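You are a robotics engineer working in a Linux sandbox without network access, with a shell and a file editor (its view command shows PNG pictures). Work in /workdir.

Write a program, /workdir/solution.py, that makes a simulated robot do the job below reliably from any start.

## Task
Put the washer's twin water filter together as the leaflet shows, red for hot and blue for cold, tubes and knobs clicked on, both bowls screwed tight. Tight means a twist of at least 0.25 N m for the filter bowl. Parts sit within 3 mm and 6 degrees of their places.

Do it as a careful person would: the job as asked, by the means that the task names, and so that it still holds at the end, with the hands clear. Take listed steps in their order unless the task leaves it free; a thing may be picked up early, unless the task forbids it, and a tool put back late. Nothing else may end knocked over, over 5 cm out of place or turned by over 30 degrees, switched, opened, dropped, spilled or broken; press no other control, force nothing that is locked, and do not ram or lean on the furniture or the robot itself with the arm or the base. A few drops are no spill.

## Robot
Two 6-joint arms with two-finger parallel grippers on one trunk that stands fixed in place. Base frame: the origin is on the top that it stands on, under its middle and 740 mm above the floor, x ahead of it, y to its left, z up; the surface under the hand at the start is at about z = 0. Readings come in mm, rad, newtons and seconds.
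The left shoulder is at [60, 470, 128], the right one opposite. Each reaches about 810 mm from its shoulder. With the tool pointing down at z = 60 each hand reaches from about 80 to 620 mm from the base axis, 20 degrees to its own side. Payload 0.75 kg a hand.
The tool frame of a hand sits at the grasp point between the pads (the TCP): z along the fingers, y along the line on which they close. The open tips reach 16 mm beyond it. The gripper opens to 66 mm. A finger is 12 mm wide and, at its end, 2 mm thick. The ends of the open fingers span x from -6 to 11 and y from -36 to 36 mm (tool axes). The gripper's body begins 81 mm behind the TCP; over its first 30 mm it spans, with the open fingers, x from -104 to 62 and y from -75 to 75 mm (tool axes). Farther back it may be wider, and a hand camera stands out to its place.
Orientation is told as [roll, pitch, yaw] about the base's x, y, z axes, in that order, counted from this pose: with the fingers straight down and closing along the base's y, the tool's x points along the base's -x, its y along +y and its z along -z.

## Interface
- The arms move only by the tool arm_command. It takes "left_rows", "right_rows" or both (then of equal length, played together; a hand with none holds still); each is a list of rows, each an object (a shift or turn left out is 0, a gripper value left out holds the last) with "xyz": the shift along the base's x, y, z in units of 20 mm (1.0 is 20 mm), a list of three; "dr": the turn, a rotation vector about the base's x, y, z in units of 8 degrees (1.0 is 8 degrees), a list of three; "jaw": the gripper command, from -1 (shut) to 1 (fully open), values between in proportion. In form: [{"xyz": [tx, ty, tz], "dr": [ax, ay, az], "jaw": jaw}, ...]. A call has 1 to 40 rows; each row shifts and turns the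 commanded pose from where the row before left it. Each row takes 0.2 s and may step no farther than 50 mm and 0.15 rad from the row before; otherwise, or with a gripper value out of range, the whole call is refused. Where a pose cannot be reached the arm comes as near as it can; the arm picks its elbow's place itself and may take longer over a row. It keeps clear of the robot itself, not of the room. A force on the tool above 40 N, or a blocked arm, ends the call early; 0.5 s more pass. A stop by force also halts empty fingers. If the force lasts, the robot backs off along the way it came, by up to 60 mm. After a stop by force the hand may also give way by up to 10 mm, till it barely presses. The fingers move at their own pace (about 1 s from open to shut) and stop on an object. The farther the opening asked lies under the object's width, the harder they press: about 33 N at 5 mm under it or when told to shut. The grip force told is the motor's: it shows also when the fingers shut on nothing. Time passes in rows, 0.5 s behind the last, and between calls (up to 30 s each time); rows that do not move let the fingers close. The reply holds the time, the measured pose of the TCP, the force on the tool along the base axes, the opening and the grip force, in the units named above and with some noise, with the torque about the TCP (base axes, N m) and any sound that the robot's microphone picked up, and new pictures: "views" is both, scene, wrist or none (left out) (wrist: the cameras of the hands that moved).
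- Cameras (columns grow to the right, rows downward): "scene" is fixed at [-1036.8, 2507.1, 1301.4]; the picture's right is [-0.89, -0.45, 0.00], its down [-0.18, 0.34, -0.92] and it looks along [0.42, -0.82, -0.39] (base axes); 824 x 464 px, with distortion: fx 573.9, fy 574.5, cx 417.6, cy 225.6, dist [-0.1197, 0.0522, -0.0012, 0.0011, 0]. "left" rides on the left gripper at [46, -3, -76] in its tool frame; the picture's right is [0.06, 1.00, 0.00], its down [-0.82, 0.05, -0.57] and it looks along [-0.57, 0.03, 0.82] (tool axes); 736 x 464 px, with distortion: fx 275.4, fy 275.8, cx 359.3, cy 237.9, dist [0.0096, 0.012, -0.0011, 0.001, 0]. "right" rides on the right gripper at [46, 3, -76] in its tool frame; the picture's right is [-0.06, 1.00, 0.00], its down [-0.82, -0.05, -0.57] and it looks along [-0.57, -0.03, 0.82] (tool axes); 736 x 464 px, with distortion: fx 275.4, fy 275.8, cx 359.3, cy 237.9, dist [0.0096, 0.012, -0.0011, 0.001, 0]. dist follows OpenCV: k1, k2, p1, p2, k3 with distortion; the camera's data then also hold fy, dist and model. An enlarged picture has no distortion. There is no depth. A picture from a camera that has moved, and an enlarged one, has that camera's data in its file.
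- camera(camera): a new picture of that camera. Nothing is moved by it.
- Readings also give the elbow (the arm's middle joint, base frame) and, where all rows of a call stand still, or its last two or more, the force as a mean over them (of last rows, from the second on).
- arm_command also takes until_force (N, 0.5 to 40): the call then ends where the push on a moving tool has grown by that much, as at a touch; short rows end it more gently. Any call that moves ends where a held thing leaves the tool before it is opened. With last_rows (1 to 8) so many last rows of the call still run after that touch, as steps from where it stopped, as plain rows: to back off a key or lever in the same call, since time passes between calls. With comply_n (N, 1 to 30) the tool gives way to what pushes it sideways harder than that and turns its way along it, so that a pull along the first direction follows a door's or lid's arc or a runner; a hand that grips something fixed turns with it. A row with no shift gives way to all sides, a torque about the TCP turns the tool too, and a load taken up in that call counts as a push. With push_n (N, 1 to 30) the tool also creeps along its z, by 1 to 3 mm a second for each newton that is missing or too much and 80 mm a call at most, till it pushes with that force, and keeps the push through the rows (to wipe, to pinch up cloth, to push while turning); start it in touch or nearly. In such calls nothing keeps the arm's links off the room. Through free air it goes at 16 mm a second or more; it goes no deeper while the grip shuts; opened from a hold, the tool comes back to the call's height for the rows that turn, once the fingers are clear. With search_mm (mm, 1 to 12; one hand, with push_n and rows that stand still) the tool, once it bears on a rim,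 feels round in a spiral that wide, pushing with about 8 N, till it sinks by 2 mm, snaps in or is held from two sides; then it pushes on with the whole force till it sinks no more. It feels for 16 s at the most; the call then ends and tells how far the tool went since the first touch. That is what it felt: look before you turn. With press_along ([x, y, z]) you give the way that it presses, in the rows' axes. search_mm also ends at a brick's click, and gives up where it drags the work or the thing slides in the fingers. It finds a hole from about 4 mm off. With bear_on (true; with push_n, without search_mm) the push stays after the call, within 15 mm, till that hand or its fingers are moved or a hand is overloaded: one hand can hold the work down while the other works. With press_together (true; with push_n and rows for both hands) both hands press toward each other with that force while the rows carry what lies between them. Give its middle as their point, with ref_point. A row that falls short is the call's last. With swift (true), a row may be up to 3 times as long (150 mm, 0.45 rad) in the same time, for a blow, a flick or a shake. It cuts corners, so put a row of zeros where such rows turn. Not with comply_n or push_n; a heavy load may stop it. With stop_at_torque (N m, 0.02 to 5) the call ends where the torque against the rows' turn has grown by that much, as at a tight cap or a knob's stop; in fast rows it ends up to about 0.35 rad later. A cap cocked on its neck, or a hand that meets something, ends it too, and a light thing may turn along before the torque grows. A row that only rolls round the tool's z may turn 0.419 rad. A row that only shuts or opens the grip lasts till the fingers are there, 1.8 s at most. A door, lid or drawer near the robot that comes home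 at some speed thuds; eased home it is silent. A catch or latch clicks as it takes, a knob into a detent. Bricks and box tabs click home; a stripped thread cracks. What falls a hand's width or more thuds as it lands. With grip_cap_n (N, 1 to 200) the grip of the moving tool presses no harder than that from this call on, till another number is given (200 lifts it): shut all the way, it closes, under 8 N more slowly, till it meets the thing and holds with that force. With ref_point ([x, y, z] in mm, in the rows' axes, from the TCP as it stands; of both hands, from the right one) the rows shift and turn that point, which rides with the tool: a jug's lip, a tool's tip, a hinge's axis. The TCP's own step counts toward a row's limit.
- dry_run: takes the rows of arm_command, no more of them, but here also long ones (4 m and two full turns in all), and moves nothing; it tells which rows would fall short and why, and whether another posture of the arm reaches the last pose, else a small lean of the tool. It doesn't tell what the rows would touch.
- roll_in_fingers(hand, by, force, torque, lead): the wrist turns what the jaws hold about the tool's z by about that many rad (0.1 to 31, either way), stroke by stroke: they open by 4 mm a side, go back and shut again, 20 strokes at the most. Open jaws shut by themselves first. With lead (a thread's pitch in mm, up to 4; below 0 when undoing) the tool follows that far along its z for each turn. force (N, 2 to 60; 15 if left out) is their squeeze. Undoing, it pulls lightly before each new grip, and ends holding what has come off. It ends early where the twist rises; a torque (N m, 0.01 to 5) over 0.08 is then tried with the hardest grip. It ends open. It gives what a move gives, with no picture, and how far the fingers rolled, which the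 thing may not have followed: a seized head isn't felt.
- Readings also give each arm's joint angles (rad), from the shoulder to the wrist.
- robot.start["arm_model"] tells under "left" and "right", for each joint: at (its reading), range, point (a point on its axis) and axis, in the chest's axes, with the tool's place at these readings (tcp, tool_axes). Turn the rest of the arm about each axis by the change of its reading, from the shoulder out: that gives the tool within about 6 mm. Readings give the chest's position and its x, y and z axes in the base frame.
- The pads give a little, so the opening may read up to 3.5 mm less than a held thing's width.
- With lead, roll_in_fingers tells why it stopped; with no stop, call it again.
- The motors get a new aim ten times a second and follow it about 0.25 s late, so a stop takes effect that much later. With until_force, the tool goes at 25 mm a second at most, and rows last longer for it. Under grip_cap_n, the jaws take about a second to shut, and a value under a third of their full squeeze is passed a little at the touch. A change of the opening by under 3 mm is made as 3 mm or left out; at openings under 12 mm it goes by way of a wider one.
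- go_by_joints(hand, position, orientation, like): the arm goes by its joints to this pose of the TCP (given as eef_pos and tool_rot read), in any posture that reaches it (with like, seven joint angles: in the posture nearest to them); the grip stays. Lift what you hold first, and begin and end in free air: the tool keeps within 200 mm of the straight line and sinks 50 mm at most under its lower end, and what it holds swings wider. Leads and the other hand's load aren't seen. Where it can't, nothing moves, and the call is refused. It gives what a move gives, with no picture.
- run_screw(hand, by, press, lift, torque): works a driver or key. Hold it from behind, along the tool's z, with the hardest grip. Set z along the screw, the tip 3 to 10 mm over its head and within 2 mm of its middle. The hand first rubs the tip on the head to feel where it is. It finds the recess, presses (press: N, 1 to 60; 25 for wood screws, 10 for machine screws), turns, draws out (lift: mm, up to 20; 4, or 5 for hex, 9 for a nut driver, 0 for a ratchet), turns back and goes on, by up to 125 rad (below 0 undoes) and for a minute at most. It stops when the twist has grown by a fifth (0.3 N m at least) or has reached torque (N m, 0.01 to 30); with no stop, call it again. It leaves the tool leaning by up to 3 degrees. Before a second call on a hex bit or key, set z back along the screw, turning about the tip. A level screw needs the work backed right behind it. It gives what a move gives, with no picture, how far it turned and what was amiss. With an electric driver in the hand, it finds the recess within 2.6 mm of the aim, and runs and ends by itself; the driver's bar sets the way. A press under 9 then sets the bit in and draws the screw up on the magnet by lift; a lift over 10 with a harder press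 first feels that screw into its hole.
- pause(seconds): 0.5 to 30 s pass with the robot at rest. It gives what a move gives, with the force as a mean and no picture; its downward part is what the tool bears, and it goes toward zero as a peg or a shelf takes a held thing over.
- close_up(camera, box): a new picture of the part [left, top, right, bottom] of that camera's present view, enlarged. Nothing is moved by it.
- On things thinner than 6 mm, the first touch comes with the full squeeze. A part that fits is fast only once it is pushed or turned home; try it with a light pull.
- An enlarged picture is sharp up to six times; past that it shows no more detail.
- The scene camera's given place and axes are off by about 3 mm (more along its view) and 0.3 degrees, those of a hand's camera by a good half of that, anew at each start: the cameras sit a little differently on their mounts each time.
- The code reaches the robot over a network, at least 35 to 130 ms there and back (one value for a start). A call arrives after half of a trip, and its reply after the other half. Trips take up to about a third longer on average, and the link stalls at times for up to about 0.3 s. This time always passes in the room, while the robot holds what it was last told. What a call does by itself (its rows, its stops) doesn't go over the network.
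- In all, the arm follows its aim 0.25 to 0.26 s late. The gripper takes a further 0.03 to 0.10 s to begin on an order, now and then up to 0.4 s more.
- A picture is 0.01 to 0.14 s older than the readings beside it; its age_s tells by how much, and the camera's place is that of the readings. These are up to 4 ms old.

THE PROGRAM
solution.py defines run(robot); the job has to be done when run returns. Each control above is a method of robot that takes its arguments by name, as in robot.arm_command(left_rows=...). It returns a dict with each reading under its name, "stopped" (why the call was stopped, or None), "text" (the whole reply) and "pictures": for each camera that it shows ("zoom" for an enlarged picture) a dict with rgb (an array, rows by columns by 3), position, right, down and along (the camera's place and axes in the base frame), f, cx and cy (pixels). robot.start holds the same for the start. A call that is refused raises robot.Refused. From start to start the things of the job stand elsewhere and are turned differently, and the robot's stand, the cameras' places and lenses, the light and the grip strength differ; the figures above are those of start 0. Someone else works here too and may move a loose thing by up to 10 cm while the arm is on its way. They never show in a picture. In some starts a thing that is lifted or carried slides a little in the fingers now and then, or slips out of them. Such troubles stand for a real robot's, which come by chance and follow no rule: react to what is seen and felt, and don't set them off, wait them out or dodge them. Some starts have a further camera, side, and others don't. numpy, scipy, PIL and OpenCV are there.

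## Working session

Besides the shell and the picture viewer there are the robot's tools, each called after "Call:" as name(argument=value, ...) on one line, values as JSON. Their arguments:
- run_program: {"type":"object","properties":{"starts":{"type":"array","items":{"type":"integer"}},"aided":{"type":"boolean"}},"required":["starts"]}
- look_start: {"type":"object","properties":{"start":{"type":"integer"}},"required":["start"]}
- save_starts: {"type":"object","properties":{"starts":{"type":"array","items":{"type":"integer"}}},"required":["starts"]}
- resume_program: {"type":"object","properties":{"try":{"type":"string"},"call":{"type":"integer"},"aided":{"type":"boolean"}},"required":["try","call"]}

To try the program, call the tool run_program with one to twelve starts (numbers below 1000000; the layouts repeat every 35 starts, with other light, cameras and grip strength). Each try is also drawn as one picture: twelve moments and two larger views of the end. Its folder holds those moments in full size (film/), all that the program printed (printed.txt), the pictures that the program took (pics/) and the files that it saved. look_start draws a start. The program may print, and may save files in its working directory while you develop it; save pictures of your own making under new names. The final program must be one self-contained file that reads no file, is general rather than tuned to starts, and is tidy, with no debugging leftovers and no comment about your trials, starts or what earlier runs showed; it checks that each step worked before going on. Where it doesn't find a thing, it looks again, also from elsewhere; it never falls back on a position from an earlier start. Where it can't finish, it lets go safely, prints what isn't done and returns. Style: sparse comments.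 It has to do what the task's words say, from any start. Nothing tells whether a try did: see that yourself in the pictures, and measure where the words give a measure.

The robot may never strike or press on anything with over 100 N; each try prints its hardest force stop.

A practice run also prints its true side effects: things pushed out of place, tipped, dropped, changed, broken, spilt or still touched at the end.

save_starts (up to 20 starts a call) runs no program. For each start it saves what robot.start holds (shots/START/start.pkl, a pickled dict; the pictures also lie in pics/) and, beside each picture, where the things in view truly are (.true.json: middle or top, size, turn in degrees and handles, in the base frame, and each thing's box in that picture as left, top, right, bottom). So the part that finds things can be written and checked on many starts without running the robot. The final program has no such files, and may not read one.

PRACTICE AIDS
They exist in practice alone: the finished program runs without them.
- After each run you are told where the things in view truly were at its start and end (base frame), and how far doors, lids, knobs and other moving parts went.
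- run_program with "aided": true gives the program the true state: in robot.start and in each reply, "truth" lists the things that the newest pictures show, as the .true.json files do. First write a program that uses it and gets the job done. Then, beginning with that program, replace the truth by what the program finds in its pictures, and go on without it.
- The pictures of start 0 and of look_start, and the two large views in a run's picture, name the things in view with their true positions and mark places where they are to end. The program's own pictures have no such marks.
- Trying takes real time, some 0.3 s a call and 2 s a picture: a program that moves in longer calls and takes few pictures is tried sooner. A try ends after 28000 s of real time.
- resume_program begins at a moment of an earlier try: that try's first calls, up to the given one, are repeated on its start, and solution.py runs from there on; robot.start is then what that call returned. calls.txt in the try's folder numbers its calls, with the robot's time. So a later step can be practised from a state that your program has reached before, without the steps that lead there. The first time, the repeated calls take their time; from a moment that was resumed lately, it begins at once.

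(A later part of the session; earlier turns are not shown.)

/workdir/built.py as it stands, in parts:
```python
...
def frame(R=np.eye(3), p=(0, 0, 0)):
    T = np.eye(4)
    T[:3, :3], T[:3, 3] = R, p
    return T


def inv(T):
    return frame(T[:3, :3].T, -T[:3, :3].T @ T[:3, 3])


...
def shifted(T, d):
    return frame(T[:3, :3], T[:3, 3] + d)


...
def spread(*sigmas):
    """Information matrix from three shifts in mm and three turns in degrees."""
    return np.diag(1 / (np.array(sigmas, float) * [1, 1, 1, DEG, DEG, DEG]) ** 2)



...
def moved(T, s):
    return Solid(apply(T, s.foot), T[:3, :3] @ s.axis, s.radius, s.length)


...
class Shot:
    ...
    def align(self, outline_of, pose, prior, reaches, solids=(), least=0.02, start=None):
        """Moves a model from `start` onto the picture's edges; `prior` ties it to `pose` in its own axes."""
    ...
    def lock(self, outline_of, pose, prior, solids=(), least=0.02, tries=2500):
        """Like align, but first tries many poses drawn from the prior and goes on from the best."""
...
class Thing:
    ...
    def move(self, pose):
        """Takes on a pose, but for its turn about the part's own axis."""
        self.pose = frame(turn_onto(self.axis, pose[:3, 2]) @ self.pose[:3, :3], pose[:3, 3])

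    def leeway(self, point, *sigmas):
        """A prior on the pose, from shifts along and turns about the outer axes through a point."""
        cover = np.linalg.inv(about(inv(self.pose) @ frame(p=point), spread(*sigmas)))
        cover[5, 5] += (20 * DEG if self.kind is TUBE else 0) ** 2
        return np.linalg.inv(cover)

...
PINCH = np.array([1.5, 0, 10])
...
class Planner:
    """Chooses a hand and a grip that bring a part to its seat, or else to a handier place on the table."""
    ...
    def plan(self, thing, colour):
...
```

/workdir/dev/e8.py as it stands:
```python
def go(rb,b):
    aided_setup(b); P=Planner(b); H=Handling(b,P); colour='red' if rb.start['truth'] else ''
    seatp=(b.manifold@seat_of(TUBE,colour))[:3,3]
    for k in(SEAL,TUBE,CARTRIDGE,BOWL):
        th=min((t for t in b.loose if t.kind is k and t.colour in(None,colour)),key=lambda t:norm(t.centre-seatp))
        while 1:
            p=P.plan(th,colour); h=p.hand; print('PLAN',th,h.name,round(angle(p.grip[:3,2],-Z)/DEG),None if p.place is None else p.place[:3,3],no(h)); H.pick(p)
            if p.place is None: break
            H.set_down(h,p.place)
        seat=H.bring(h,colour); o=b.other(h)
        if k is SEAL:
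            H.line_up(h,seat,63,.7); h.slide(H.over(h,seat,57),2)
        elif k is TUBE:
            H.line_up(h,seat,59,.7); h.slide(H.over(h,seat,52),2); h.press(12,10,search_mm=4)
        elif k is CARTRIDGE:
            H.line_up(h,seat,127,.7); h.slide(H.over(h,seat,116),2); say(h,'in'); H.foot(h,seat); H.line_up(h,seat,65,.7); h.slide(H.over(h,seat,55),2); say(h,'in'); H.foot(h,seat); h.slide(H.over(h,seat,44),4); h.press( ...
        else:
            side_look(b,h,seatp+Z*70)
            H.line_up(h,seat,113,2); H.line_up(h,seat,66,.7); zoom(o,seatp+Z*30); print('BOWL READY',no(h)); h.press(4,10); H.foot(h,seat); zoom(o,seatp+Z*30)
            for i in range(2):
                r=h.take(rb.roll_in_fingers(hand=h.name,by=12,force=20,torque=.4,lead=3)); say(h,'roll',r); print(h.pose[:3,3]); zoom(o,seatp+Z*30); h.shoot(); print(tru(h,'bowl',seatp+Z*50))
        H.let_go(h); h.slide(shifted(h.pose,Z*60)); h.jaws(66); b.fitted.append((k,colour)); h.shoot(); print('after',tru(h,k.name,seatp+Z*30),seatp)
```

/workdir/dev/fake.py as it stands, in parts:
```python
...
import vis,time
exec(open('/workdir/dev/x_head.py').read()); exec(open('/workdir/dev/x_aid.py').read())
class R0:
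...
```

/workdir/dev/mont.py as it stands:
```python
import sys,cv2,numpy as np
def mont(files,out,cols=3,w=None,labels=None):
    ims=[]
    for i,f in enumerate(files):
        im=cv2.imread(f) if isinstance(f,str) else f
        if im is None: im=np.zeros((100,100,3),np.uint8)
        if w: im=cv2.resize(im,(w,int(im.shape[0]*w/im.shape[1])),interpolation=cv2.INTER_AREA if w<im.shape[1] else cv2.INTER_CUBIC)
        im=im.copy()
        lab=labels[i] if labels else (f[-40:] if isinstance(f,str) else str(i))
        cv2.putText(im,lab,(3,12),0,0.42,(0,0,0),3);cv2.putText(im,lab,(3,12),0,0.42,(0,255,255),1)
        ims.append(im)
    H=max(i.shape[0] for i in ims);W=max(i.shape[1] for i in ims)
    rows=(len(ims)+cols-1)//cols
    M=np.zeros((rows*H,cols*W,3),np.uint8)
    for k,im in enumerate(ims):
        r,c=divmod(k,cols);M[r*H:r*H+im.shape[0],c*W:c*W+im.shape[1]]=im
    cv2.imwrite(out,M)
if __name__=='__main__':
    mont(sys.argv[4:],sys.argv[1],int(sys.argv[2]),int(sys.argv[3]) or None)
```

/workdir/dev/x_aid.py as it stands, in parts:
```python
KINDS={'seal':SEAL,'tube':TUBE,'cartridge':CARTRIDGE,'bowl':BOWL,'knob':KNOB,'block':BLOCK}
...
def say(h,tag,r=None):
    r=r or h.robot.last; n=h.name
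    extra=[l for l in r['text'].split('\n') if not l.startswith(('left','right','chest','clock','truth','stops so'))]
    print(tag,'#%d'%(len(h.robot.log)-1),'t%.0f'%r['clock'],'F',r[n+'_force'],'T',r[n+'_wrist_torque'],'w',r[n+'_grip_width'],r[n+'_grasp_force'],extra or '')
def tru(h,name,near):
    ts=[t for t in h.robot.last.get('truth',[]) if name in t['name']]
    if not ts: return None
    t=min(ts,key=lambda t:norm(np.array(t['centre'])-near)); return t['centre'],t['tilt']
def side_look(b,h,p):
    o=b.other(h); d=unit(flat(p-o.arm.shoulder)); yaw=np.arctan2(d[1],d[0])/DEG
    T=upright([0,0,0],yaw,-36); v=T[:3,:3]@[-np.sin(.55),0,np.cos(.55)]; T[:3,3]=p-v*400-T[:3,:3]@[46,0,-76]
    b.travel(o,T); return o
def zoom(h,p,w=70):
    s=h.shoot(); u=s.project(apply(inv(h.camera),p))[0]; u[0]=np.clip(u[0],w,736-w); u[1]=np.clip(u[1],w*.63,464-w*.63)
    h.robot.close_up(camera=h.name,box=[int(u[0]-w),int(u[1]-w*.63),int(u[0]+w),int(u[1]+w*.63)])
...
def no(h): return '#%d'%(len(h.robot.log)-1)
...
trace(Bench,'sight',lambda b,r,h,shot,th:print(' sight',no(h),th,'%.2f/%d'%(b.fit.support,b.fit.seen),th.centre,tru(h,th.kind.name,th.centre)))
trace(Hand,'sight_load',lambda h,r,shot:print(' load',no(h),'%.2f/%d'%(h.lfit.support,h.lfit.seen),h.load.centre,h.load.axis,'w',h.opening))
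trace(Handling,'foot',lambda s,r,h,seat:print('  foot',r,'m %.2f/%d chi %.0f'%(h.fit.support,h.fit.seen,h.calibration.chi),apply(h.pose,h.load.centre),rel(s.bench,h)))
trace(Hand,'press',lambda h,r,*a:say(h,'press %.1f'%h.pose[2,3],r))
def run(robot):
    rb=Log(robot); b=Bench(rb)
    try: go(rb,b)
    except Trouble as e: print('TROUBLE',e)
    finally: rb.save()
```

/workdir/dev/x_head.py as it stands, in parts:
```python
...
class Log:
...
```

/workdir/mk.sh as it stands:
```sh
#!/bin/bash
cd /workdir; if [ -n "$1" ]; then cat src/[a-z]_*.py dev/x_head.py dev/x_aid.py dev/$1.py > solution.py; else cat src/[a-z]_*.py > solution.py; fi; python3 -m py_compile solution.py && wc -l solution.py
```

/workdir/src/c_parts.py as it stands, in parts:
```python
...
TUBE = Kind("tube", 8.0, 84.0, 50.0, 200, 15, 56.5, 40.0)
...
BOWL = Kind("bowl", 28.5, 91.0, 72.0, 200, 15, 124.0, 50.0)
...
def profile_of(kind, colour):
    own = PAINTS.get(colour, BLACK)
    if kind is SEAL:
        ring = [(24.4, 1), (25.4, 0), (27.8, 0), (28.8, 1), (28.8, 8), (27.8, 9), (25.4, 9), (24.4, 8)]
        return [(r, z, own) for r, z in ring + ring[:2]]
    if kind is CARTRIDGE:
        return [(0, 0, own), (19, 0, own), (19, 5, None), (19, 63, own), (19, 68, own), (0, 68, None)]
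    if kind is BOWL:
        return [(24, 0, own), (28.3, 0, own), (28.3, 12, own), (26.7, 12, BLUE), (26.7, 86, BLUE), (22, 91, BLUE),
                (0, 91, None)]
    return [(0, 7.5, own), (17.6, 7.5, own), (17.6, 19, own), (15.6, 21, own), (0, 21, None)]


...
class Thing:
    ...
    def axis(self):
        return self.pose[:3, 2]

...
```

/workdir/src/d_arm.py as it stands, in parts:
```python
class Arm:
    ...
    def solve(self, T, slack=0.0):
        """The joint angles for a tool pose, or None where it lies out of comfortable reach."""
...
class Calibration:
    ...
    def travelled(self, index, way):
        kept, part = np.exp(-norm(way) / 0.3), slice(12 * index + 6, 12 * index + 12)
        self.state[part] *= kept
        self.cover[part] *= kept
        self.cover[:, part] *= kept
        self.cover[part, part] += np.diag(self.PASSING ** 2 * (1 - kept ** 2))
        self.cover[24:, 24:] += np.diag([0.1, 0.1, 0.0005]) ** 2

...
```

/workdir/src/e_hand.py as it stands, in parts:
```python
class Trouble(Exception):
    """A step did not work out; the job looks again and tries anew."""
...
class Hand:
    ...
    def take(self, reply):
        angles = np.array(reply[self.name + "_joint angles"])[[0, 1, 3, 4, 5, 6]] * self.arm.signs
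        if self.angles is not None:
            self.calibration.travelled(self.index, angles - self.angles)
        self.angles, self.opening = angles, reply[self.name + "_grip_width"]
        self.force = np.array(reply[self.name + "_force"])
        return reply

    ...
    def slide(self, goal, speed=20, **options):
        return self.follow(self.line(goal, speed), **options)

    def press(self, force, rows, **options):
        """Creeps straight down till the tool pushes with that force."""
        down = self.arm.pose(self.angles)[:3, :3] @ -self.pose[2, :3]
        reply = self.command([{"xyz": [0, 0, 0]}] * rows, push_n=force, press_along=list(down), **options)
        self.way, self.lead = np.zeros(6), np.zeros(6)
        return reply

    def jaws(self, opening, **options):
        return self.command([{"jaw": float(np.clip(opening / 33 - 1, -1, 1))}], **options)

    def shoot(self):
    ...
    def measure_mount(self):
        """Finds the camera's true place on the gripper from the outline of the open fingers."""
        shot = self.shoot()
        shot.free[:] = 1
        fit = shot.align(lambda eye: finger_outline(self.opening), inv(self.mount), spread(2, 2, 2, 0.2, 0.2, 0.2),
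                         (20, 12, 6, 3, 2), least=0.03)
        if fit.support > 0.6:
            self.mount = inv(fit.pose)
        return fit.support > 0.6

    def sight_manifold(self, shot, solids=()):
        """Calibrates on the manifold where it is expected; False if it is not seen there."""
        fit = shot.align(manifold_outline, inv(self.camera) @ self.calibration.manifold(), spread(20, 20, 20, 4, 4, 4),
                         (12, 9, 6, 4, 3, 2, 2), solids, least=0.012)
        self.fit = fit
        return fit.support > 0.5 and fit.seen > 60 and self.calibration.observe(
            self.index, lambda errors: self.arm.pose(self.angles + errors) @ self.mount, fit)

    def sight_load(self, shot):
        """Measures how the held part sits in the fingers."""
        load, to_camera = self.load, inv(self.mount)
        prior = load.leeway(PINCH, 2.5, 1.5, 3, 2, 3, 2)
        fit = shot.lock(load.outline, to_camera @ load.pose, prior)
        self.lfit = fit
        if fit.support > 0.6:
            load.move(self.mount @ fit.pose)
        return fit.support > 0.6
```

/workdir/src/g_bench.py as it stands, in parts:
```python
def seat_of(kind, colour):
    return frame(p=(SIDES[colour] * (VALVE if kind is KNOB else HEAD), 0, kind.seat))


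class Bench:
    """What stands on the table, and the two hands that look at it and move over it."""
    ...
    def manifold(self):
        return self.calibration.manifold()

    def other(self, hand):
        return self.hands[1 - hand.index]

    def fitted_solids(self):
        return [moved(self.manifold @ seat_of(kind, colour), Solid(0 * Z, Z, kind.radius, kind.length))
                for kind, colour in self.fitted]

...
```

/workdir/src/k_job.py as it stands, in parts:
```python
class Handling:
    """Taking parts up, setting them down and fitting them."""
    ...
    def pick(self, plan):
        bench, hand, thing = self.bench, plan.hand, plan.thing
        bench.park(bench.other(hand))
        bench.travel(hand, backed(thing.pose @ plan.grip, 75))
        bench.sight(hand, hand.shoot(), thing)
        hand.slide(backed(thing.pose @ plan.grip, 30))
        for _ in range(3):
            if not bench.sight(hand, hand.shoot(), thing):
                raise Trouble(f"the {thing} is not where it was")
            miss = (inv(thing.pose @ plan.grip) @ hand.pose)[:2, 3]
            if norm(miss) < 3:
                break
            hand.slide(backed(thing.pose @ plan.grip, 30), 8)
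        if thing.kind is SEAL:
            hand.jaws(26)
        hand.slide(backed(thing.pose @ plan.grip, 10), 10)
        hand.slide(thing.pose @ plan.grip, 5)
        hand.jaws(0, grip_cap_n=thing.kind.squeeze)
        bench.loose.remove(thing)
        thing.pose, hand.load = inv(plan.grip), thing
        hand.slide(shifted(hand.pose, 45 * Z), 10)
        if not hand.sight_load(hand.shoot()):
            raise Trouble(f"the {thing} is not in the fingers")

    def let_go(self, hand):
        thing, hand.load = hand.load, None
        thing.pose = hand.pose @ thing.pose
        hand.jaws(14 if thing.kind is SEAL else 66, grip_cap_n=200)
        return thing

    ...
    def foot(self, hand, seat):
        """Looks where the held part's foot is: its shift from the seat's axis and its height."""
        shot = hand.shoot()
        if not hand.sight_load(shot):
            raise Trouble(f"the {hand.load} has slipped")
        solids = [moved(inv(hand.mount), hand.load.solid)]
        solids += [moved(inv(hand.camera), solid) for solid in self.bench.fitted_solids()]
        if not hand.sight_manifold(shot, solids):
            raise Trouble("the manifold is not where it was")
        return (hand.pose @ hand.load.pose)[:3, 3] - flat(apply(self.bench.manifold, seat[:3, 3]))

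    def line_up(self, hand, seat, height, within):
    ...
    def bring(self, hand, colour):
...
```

View /tmp/m.png

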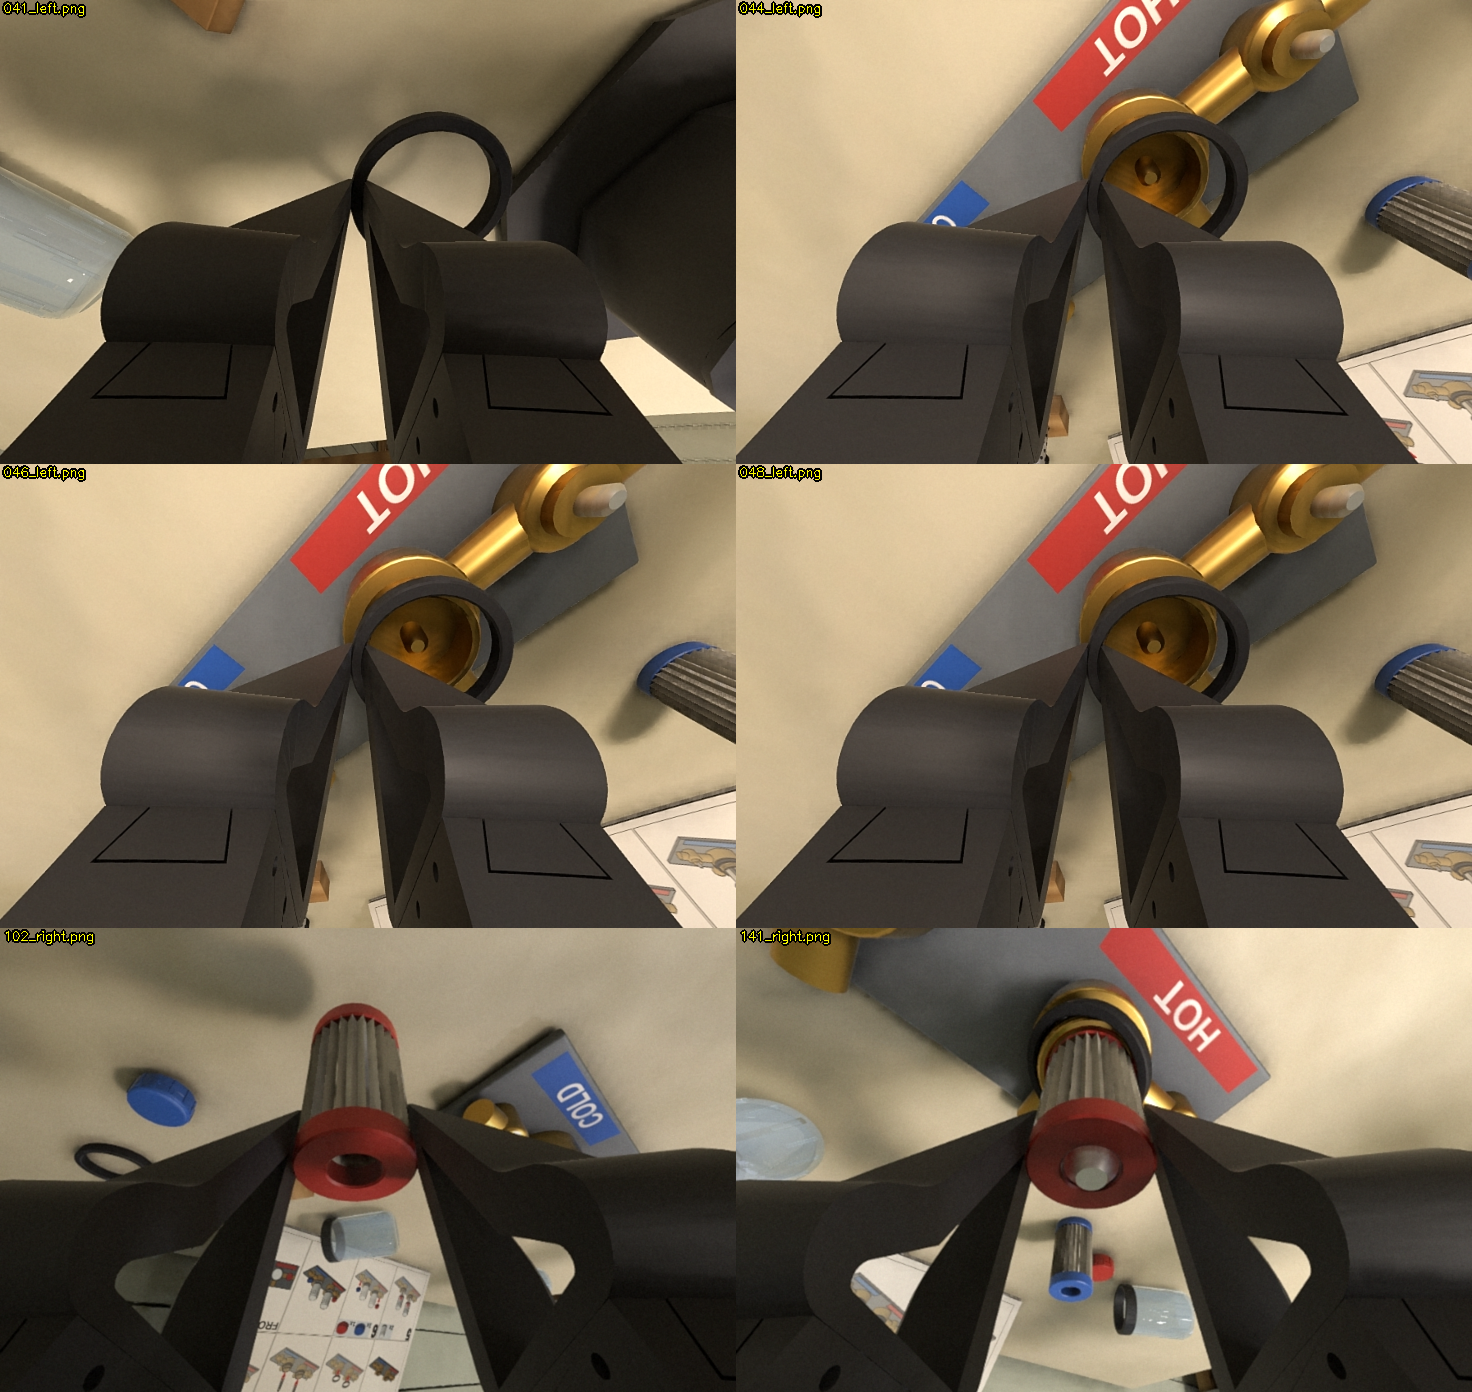

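```bash
cd /workdir; python3 - <<'E'
p='/workdir/src/e_hand.py'; s=open(p).read()
a=s.index('    def sight_load')
s=s[:a]+'''    def sight_load(self, shot, again=False):
        """Measures how the held part sits in the fingers. Again: keeps the last measure unless it has slid."""
        load = self.load
        pose = inv(self.mount) @ load.pose
        fit = shot.lock(load.outline, pose, load.leeway(PINCH, 2.5, 1.5, 3, 2, 4, 2))
        if again:
            same = shot.align(load.outline, pose, spread(*[0.05] * 6), (2,))
            fit = same if same.support > fit.support - 0.2 else fit
        self.lfit = fit
        if fit.support > 0.45:
            load.move(self.mount @ fit.pose)
        return fit.support > 0.45
'''
s=s.replace('''    def press(self''','''    def rise(self, height):
        """Goes straight up, as far as the arm reaches."""
        poses = [shifted(self.pose, Z * z) for z in np.arange(height, 5, -10)]
        goal = next((T for T in poses if self.arm.solve(T, 0.12) is not None), None)
        if goal is not None:
            self.slide(goal, 12)

    def press(self''')
open(p,'w').write(s)
p='/workdir/src/k_job.py'; s=open(p).read()
s=s.replace("if not hand.sight_load(shot):\n            raise Trouble(f\"the {hand.load} has","if not hand.sight_load(shot, True):\n            raise Trouble(f\"the {hand.load} has")
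s=s.replace("hand.slide(shifted(hand.pose, 45 * Z), 10)","hand.rise(45)")
open(p,'w').write(s)
p='/workdir/src/d_arm.py'; s=open(p).read()
s=s.replace("np.diag(self.PASSING ** 2 * (1 - kept ** 2))","np.diag(self.PASSING ** 2 * (1 - kept ** 2) + 0.0005 ** 2)")
open(p,'w').write(s)
p='/workdir/dev/x_aid.py'; s=open(p).read()
s=s.replace("lambda h,r,shot:print(' load'","lambda h,r,shot,*a:print(' load'")
s+='''
def checkpoint(b):
    rb=b.robot; b.robot=None
    for h in b.hands: h.robot=None
    pickle.dump(b,open('ck%d.pkl'%(len(rb.log)-1),'wb')) if 0 else open('ck%d.pkl'%(len(rb.log)-1),'wb').write(pickle.dumps(_plain(b)))
    b.robot=rb
    for h in b.hands: h.robot=rb
def _plain(b):
    th=lambda t:None if t is None else (t.kind.name,t.colour,t.pose)
    return dict(state=b.calibration.state,cover=b.calibration.cover,loose=[th(t) for t in b.loose],fitted=[(k.name,c) for k,c in b.fitted],leaflet=b.leaflet,
      hands=[dict(tone=h.tone,way=h.way,lead=h.lead,mount=h.mount,load=th(h.load)) for h in b.hands])
def restore(b,f):
    d=pickle.load(open(f,'rb')); th=lambda t:None if t is None else Thing(KINDS[t[0]],t[1],t[2])
    b.calibration.state,b.calibration.cover=d['state'],d['cover']; b.loose=[th(t) for t in d['loose']]; b.fitted=[(KINDS[k],c) for k,c in d['fitted']]; b.leaflet=d['leaflet']; b.found_manifold=True
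    for h,x in zip(b.hands,d['hands']): h.tone,h.way,h.lead,h.mount,h.load=x['tone'],x['way'],x['lead'],x['mount'],th(x['load'])
'''
s=s.replace("""def run(robot):
    rb=Log(robot); b=Bench(rb)""","""RESUME=None
def run(robot):
    rb=Log(robot)
    if RESUME:
        s0=pickle.load(open('/workdir/shots/1/start.pkl','rb')); rb.start=dict(robot.start); rb.start['pictures']=s0['pictures']
        L=pickle.load(open(RESUME.rsplit('/',1)[0]+'/log.pkl','rb'))[0][2]; rb.start.setdefault('arm_model',L['arm_model']); rb.start['chest position']=L['chest position']
    b=Bench(rb)
    if RESUME: restore(b,RESUME)""")
open(p,'w').write(s)
p='/workdir/dev/e8.py'; s=open(p).read()
s=s.replace("h.press(3,6); H.foot(h,seat)","h.press(3,6)").replace("h.slide(shifted(h.pose,Z*60))","h.rise(50)").replace("print('BOWL READY',no(h));","print('BOWL READY',no(h)); checkpoint(b);").replace("h.press(4,10); H.foot(h,seat);","h.press(4,10); h.shoot(); print(tru(h,'bowl',seatp+Z*50));").replace("H.pick(p)","checkpoint(b); H.pick(p)")
open(p,'w').write(s)
E
./mk.sh e8
```

```text
1254 solution.py
```

Call:
run_program(starts=[5,14], aided=true)

```text
start 5: the program ran to its end; ended at 90 s after 57 calls; force stops 0; side effects: none; picture: runs/016_start5/film.png
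truly, at the start (base frame, mm): filter manifold middle [221.0, 11.0, 31.0], turned -127.0 degrees; bowl seal middle [323.0, 448.0, 5.0], turned 36.0 degrees; red cartridge middle [413.0, -180.0, 34.0], turned 24.0 degrees; bowl seal middle [467.0, -91.0, 5.0], turned -74.0 degrees; blue cartridge middle [148.0, 257.0, 34.0], turned 116.0 degrees; strainer tube middle [384.0, 302.0, 42.0], turned -61.0 degrees; filter bowl middle [443.0, 110.0, 28.0], turned -17.0 degrees; red valve knob middle [301.0, 321.0, 11.0], turned -95.0 degrees; strainer tube middle [424.0, -307.0, 42.0], turned -101.0 degrees; filter bowl middle [245.0, -277.0, 28.0], turned 92.0 degrees; blue valve knob middle [333.0, -373.0, 11.0], turned 109.0 degrees; leaflet middle [625.0, 25.0, 133.0], turned -91.0 degrees; holder block middle [384.0, 302.0, 11.0], turned -61.0 degrees; holder block middle [424.0, -307.0, 11.0], turned -101.0 degrees
truly, at the end (base frame, mm): filter manifold middle [221.0, 11.0, 31.0], turned -127.0 degrees; bowl seal middle [323.0, 448.0, 5.0], turned 36.0 degrees; red cartridge middle [413.0, -180.0, 34.0], turned 24.0 degrees; bowl seal middle [258.0, 57.0, 58.0], turned -69.0 degrees; blue cartridge middle [148.0, 257.0, 34.0], turned 116.0 degrees; strainer tube middle [384.0, 302.0, 42.0], turned -61.0 degrees; filter bowl middle [443.0, 110.0, 28.0], turned -17.0 degrees; red valve knob middle [301.0, 321.0, 11.0], turned -95.0 degrees; strainer tube middle [424.0, -307.0, 42.0], turned -101.0 degrees; filter bowl middle [245.0, -277.0, 28.0], turned 92.0 degrees; blue valve knob middle [333.0, -373.0, 11.0], turned 109.0 degrees; holder block middle [384.0, 302.0, 11.0], turned -61.0 degrees; leaflet middle [625.0, 25.0, 133.0], turned -91.0 degrees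; holder block middle [424.0, -307.0, 11.0], turned -101.0 degrees
PLAN seal right 0 None #22
 sight #24 seal 0.79/175 [467.58 -82.72   7.12] ([467.0, -91.0, 5.0], 0)
 sight #26 seal 0.75/158 [468.04 -82.78   8.05] ([467.0, -91.0, 5.0], 0)
 load #32 0.98/95 [ 3.27 26.03 14.91] [-0.  0. -1.] w 3.8
 load #34 0.72/94 [ 3.27 26.03 14.9 ] [-0.  0. -1.] w 3.8
  foot [ 2.38 -2.51 79.14] m 0.90/281 chi 11 [258.41  55.85  83.64] ([258.0, 54.0, 83.0], 3)
 load #36 0.67/94 [ 3.28 26.03 14.91] [-0.  0. -1.] w 3.8
  foot [ 0.16 -1.34 63.75] m 0.87/256 chi 5 [256.43  57.28  68.25] ([256.0, 56.0, 68.0], 1)
 load #38 0.75/94 [ 3.29 26.02 14.91] [-0.  0. -1.] w 3.8
  foot [-0.56 -0.59 62.23] m 0.86/251 chi 9 [255.74  58.21  66.73] ([256.0, 57.0, 66.0], 0)
 load #40 0.73/94 [ 3.29 26.01 14.91] [-0.  0. -1.] w 3.8
  foot [ 0.73 -0.26 61.52] m 0.87/250 chi 3 [257.05  58.68  66.02] ([257.0, 57.0, 66.0], 1)
 load #42 0.76/94 [ 3.29 26.   14.91] [-0.  0. -1.] w 3.8
  foot [-0.48  0.88 61.  ] m 0.89/250 chi 6 [256.    59.94  65.5 ] ([256.0, 58.0, 65.0], 0)
 load #44 0.60/94 [ 3.32 26.01 14.91] [-0.  0. -1.] w 3.8
  foot [ 0.17 -0.93 58.72] m 0.86/249 chi 1 [256.65  58.21  63.22] ([256.0, 56.0, 63.0], 0)
 load #46 0.72/95 [ 3.48 25.7  14.62] [ 0.01  0.03 -1.  ] w 3.8
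  foot [-0.2  -0.29 65.96] m 0.88/261 chi 1 [256.41  59.11  70.46] ([256.0, 57.0, 69.0], 1)
after ([258.0, 57.0, 58.0], 20) [255.86  57.51  40.  ]
PLAN tube left 0 None #52
 sight #55 tube 0.27/102 [384. 302.  42.] ([384.0, 302.0, 42.0], 0)
 sight #57 tube 0.56/108 [384. 302.  42.] ([384.0, 302.0, 42.0], 0)
TROUBLE the tube is not where it was

start 14: the program ran to its end; ended at 222 s after 134 calls; force stops 0; side effects: none; picture: runs/016_start14/film.png
truly, at the start (base frame, mm): filter manifold middle [194.0, 41.0, 31.0], turned -64.0 degrees; bowl seal middle [539.0, 319.0, 5.0], turned -13.0 degrees; red cartridge middle [325.0, -242.0, 34.0], turned -95.0 degrees; bowl seal middle [169.0, -354.0, 5.0], turned 81.0 degrees; blue cartridge middle [154.0, 351.0, 34.0], turned 160.0 degrees; strainer tube middle [289.0, 279.0, 42.0], turned -52.0 degrees; filter bowl middle [408.0, 176.0, 28.0], turned 129.0 degrees; red valve knob middle [447.0, 415.0, 11.0], turned 57.0 degrees; strainer tube middle [340.0, -341.0, 42.0], turned -129.0 degrees; filter bowl middle [406.0, -102.0, 28.0], turned -66.0 degrees; blue valve knob middle [110.0, -179.0, 11.0], turned 87.0 degrees; holder block middle [340.0, -341.0, 11.0], turned -129.0 degrees; holder block middle [289.0, 279.0, 11.0], turned -52.0 degrees; leaflet middle [640.0, -1.0, 133.0], turned -86.0 degrees
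truly, at the end (base frame, mm): filter manifold middle [194.0, 41.0, 31.0], turned -64.0 degrees; bowl seal middle [169.0, 93.0, 45.0], turned -39.0 degrees; red cartridge middle [168.0, 93.0, 74.0], turned -96.0 degrees; bowl seal middle [169.0, -354.0, 5.0], turned 81.0 degrees; blue cartridge middle [154.0, 351.0, 34.0], turned 160.0 degrees; strainer tube middle [168.0, 93.0, 83.0], turned -46.0 degrees; filter bowl middle [397.0, 175.0, 46.0], turned -16.0 degrees; red valve knob middle [447.0, 415.0, 11.0], turned 57.0 degrees; strainer tube middle [340.0, -341.0, 42.0], turned -129.0 degrees; filter bowl middle [406.0, -102.0, 28.0], turned -66.0 degrees; blue valve knob middle [110.0, -179.0, 11.0], turned 87.0 degrees; holder block middle [290.0, 278.0, 11.0], turned -52.0 degrees; leaflet middle [640.0, -1.0, 133.0], turned -86.0 degrees; holder block middle [340.0, -341.0, 11.0], turned -129.0 degrees
33.73] ([325.0, -242.0, 34.0], 0)
 load #87 0.72/89 [ 8.69  0.04 28.54] [-0.29  0.   -0.96] w 36.2
 load #89 0.69/89 [ 8.7   0.04 28.54] [-0.29  0.   -0.96] w 36.2
  foot [ -0.99   0.54 135.28] m 0.89/213 chi 4 [167.39  94.53 169.27] ([166.0, 94.0, 169.0], 3)
 load #91 0.67/89 [ 8.7   0.05 28.53] [-0.29  0.   -0.96] w 36.2
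  foot [  1.17   0.41 122.25] m 0.88/221 chi 2 [169.96  94.06 156.25] ([169.0, 94.0, 156.0], 3)
 load #93 0.68/89 [ 8.7   0.05 28.53] [-0.29  0.   -0.96] w 36.2
  foot [  1.35  -1.44 126.39] m 0.88/225 chi 2 [170.1   91.99 160.39] ([169.0, 92.0, 160.0], 2)
 load #95 0.68/89 [ 8.71  0.06 28.53] [-0.29  0.   -0.96] w 36.2
  foot [ -0.98   0.55 126.98] m 0.89/222 chi 1 [168.04  93.63 160.98] ([167.0, 93.0, 160.0], 2)
 load #97 0.68/89 [ 8.71  0.06 28.52] [-0.29  0.   -0.96] w 36.2
  foot [ -0.25  -0.37 126.18] m 0.88/222 chi 2 [168.53  92.82 160.18] ([168.0, 93.0, 159.0], 2)
in #98 t160 F [1.1, 14.2, 2.3] T [-0.13, 0.09, -0.04] w 36.2 12.2 
 load #99 0.66/89 [ 8.71  0.06 28.51] [-0.29  0.   -0.96] w 36.2
  foot [ -0.52   0.51 115.09] m 0.85/236 chi 3 [168.23  93.78 149.09] ([167.0, 94.0, 149.0], 2)
 load #101 0.70/89 [ 8.72  0.07 28.51] [-0.29  0.   -0.96] w 36.2
  foot [ 0.43 -0.84 66.09] m 0.86/255 chi 2 [169.06  92.37 100.09] ([168.0, 92.0, 100.0], 2)
 load #103 0.70/89 [ 8.72  0.07 28.5 ] [-0.29  0.   -0.96] w 36.2
  foot [-0.1  -0.08 66.17] m 0.87/248 chi 2 [168.6   93.01 100.17] ([168.0, 93.0, 100.0], 2)
in #104 t168 F [0.6, 2.7, 8.5] T [-0.24, 0.06, -0.05] w 36.2 12.7 
 load #105 0.68/89 [ 8.73  0.08 28.5 ] [-0.29  0.   -0.96] w 36.2
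  foot [-0.06  1.25 61.49] m 0.88/245 chi 0 [168.74  94.11  95.48] ([168.0, 94.0, 95.0], 2)
press 124.3 #107 t172 F [0.5, -6.1, 4.0] T [0.26, -0.1, 0.03] w 36.2 12.7 
after ([168.0, 93.0, 74.0], 0) [168.42  93.1   40.  ]
PLAN bowl left 60 [400. 180.   0.] #111
 sight #114 bowl 0.72/225 [410.29 183.41  30.11] ([408.0, 176.0, 28.0], 90)
 sight #116 bowl 0.61/226 [409.71 183.33  31.65] ([408.0, 176.0, 28.0], 90)
 load #121 0.47/209 [-11.1   -0.    19.31] [ 0.86 -0.01 -0.51] w 55.6
 load #123 0.52/210 [-11.34  -0.53  20.54] [ 0.87 -0.01 -0.49] w 55.6
press 68.7 #125 t209 F [0.5, 1.4, 6.7] T [-0.12, 0.11, -0.14] w 55.6 32.9 
 sight #129 bowl 0.42/226 [400.2  180.46  48.81] ([397.0, 175.0, 46.0], 0)
PLAN bowl left 0 None #130
 sight #132 bowl 0.45/234 [400.2  180.46  48.81] ([397.0, 175.0, 46.0], 0)
 sight #134 bowl 0.39/235 [400.2  180.46  48.81] ([397.0, 175.0, 46.0], 0)
TROUBLE the bowl is not where it was
```

```bash
cd /workdir/dev; python3 show.py 016_start14 2 1.5 "(130,0,620,310)" 114 116 121 123 132 134
```

```text
(no output)
```

View /tmp/m.png

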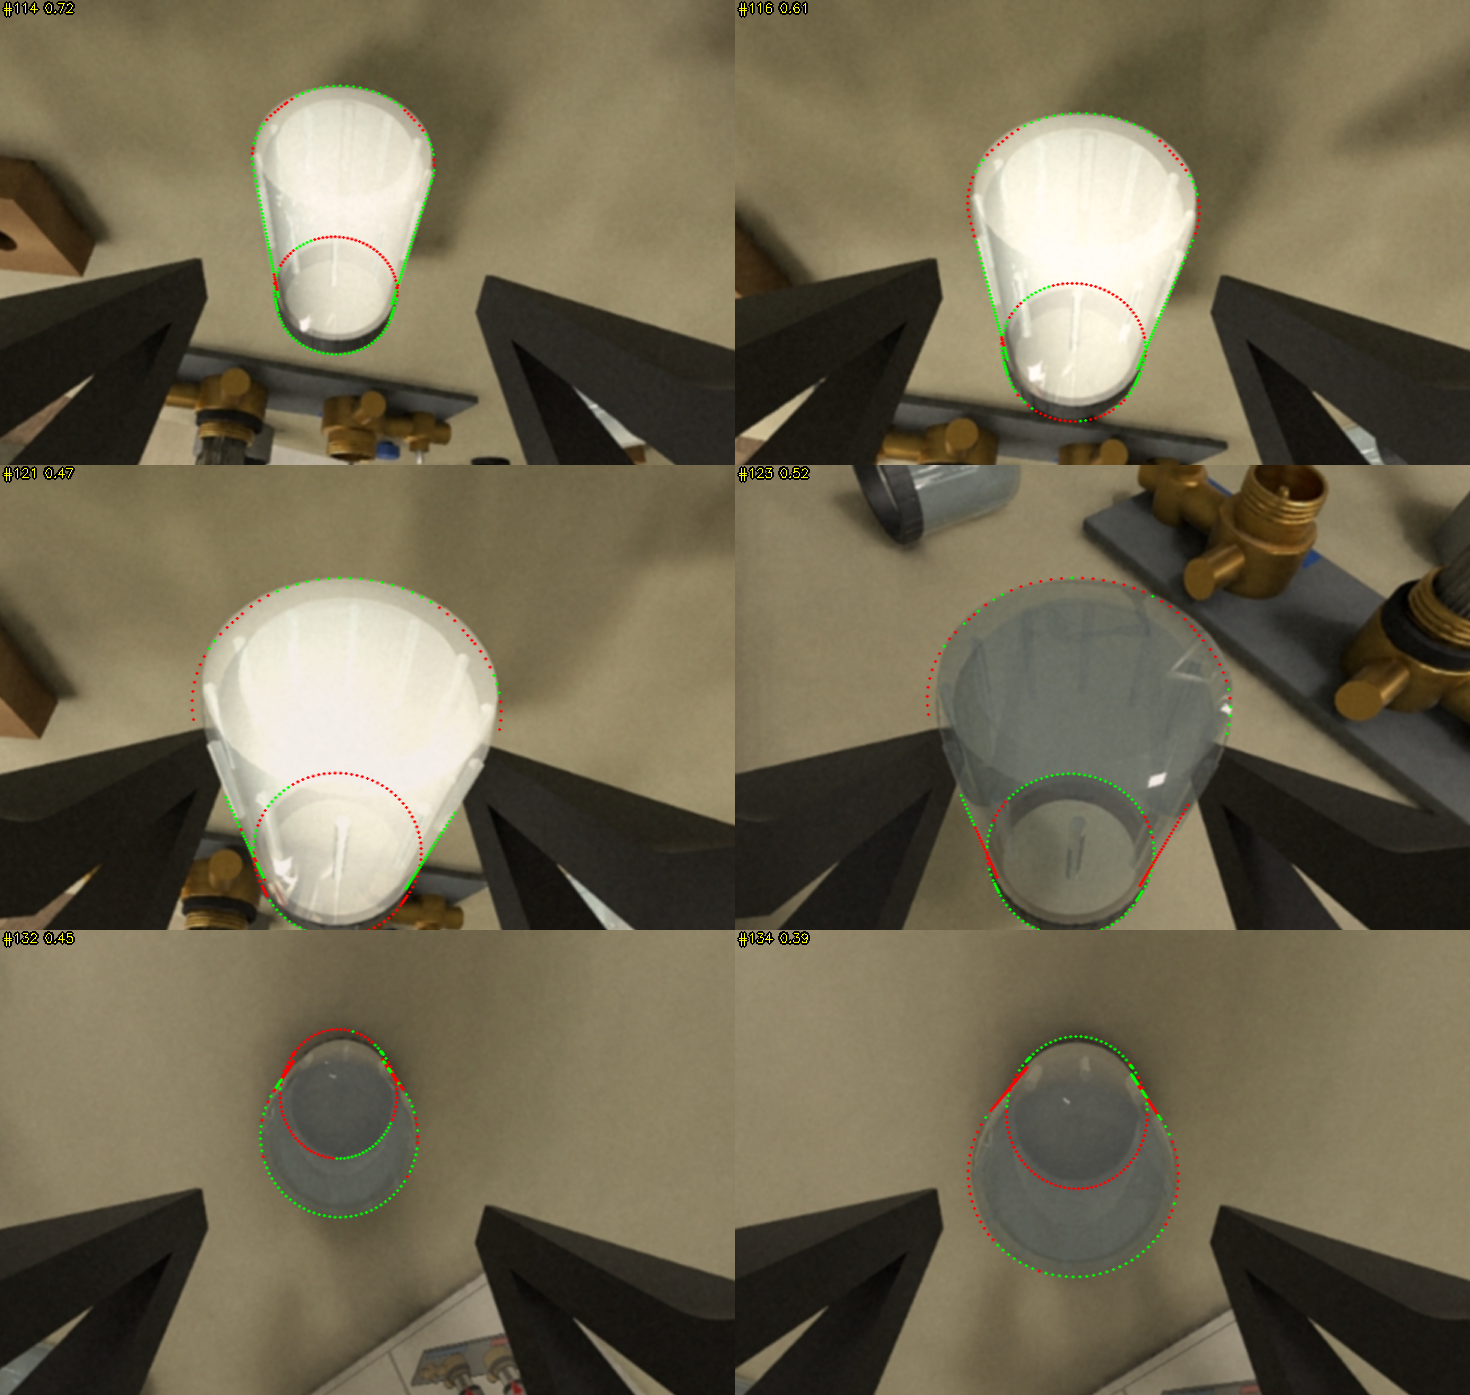

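```bash
cd /workdir; sed -i 's/(26.7, 12, BLUE), (26.7, 86, BLUE), (22, 91, BLUE)/(26.7, 12, 2*BLUE), (26.7, 84, 2*BLUE), (21, 91, 2*BLUE)/' src/c_parts.py; sed -i 's/fit.support > 0.6:\n            thing/X/' src/g_bench.py; sed -i 's/fit.support > 0.6/fit.support > 0.35/g' src/g_bench.py; sed -i 's/fit.support > 0.45/fit.support > 0.35/g' src/e_hand.py; ls runs/016_start14/ck*; sed -n '128,134p' runs/016_start14/calls.txt | cut -c1-150
cat > dev/e9.py <<'E'
RESUME='/workdir/runs/016_start14/ck130.pkl'
def go(rb,b):
    P=Planner(b); H=Handling(b,P); colour='red'; k=BOWL
    seatp=(b.manifold@seat_of(TUBE,colour))[:3,3]
    th=[t for t in b.loose if t.kind is k and t.axis[2]>.9][0]
    p=P.plan(th,colour); h=p.hand; o=b.other(h)
    side_look(b,h,seatp+Z*70); o.sight_manifold(o.shoot(),[moved(inv(o.camera),s) for s in b.fitted_solids()]); zoom(o,seatp+Z*30)
    p=p._replace(grip=p.grip@frame(p=1.5*X)); H.pick(p); seat=H.bring(h,colour); side_look(b,h,seatp+Z*70)
    H.line_up(h,seat,113,2); H.line_up(h,seat,66,1); zoom(o,seatp+Z*30); print('BOWL READY',no(h)); checkpoint(b); h.press(4,10); h.shoot(); print(tru(h,'bowl',seatp+Z*50)); zoom(o,seatp+Z*30)
    for i in range(2):
        r=h.take(rb.roll_in_fingers(hand=h.name,by=12,force=20,torque=.4,lead=3)); say(h,'roll',r); print(h.pose[:3,3]); zoom(o,seatp+Z*30); h.shoot(); print(tru(h,'bowl',seatp+Z*50))
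    H.let_go(h); h.rise(50); h.jaws(66); b.fitted.append((k,colour)); h.shoot(); print('after',tru(h,k.name,seatp+Z*30),seatp); checkpoint(b)
E
./mk.sh e9
```

```text
runs/016_start14/ck111.pkl
runs/016_start14/ck130.pkl
runs/016_start14/ck22.pkl
runs/016_start14/ck52.pkl
runs/016_start14/ck75.pkl
128 211.8 s arm_command
129 212.6 s arm_command
130 213.9 s arm_command
131 219.5 s arm_command
132 220.3 s arm_command
133 221.6 s arm_command
134 222.3 s arm_command
1244 solution.py
```

Call:
resume_program(try="016_start14", call=130, aided=true)

```text
start 14: the program ran to its end; ended at 247 s after 19 calls; force stops 0; side effects: wf bowl red is still touched; picture: runs/017_start14/film.png
truly, at the start (base frame, mm): filter manifold middle [194.0, 41.0, 31.0], turned -64.0 degrees; bowl seal middle [539.0, 319.0, 5.0], turned -13.0 degrees; red cartridge middle [325.0, -242.0, 34.0], turned -95.0 degrees; bowl seal middle [169.0, -354.0, 5.0], turned 81.0 degrees; blue cartridge middle [154.0, 351.0, 34.0], turned 160.0 degrees; strainer tube middle [289.0, 279.0, 42.0], turned -52.0 degrees; filter bowl middle [408.0, 176.0, 28.0], turned 129.0 degrees; red valve knob middle [447.0, 415.0, 11.0], turned 57.0 degrees; strainer tube middle [340.0, -341.0, 42.0], turned -129.0 degrees; filter bowl middle [406.0, -102.0, 28.0], turned -66.0 degrees; blue valve knob middle [110.0, -179.0, 11.0], turned 87.0 degrees; holder block middle [340.0, -341.0, 11.0], turned -129.0 degrees; holder block middle [289.0, 279.0, 11.0], turned -52.0 degrees; leaflet middle [640.0, -1.0, 133.0], turned -86.0 degrees
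truly, at the end (base frame, mm): filter manifold middle [194.0, 41.0, 31.0], turned -64.0 degrees; bowl seal middle [169.0, 93.0, 45.0], turned -39.0 degrees; red cartridge middle [168.0, 93.0, 74.0], turned -96.0 degrees; bowl seal middle [169.0, -354.0, 5.0], turned 81.0 degrees; blue cartridge middle [154.0, 351.0, 34.0], turned 160.0 degrees; strainer tube middle [168.0, 93.0, 83.0], turned -46.0 degrees; filter bowl middle [169.0, 94.0, 154.0], turned -5.0 degrees; red valve knob middle [447.0, 415.0, 11.0], turned 57.0 degrees; strainer tube middle [340.0, -341.0, 42.0], turned -129.0 degrees; filter bowl middle [406.0, -102.0, 28.0], turned -66.0 degrees; blue valve knob middle [110.0, -179.0, 11.0], turned 87.0 degrees; holder block middle [290.0, 278.0, 11.0], turned -52.0 degrees; holder block middle [340.0, -341.0, 11.0], turned -129.0 degrees
 sight #7 bowl 0.67/233 [395.66 182.28  51.03] ([397.0, 175.0, 46.0], 0)
 sight #9 bowl 0.51/230 [394.84 182.87  48.36] ([397.0, 175.0, 46.0], 0)
 load #14 0.63/206 [-1.6  -0.16 34.92] [ 0.03 -0.   -1.  ] w 54.4
 load #16 0.41/206 [-1.62 -0.18 34.92] [ 0.03 -0.   -1.  ] w 54.4
  foot [  2.77  -1.55 145.47] m 0.95/231 chi 1 [171.06  92.93 190.97] ([171.0, 91.0, 187.0], 1)
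 load #19 0.35/206 [-1.62 -0.18 34.92] [ 0.03 -0.   -1.  ] w 54.4
!! foot the bowl has slipped
TROUBLE the bowl has slipped
```

```bash
cd /workdir/dev; ls ../runs/017_start14/pics | tr '\n' ' '; python3 - <<'E'
from vis import *
import glob
d='/workdir/runs/017_start14'
R=pickle.load(open(d+'/rec.pkl','rb')); print([(r['hand'],r['call'],r['k']) for r in R]); L=pickle.load(open(d+'/log.pkl','rb')); print(L[0][2]['pictures'].keys())
E
```

```text
160_right.json 160_right.png 161_right.json 161_right.png 162_zoom.json 162_zoom.png 165_left.json 165_left.png 168_left.json 168_left.png 173_left.json 173_left.png 175_left.json 175_left.png 179_left.json 179_left.png [('right', 2, 0), ('right', 3, 1), ('left', 7, 0), ('left', 9, 1), ('left', 14, 2), ('left', 16, 3), ('left', 19, 4)]
dict_keys([])
```

```bash
cd /workdir/dev; sed -i "s/sum(h.name in r\['pictures'\] for _,_,r in L)-1/sum(h.name in r['pictures'] for _,_,r in L[bool(RESUME):])-1/" x_aid.py; python3 show.py 017_start14 2 1 - 2 9 14 16 19; python3 - <<'E'
import cv2,numpy as np
m=cv2.imread('/tmp/m.png'); z=cv2.imread('/workdir/runs/017_start14/pics/162_zoom.png'); z=cv2.resize(z,(736,464)); m[928:,736:]=z; cv2.imwrite('/tmp/m.png',m)
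E
```

```text
(no output)
```

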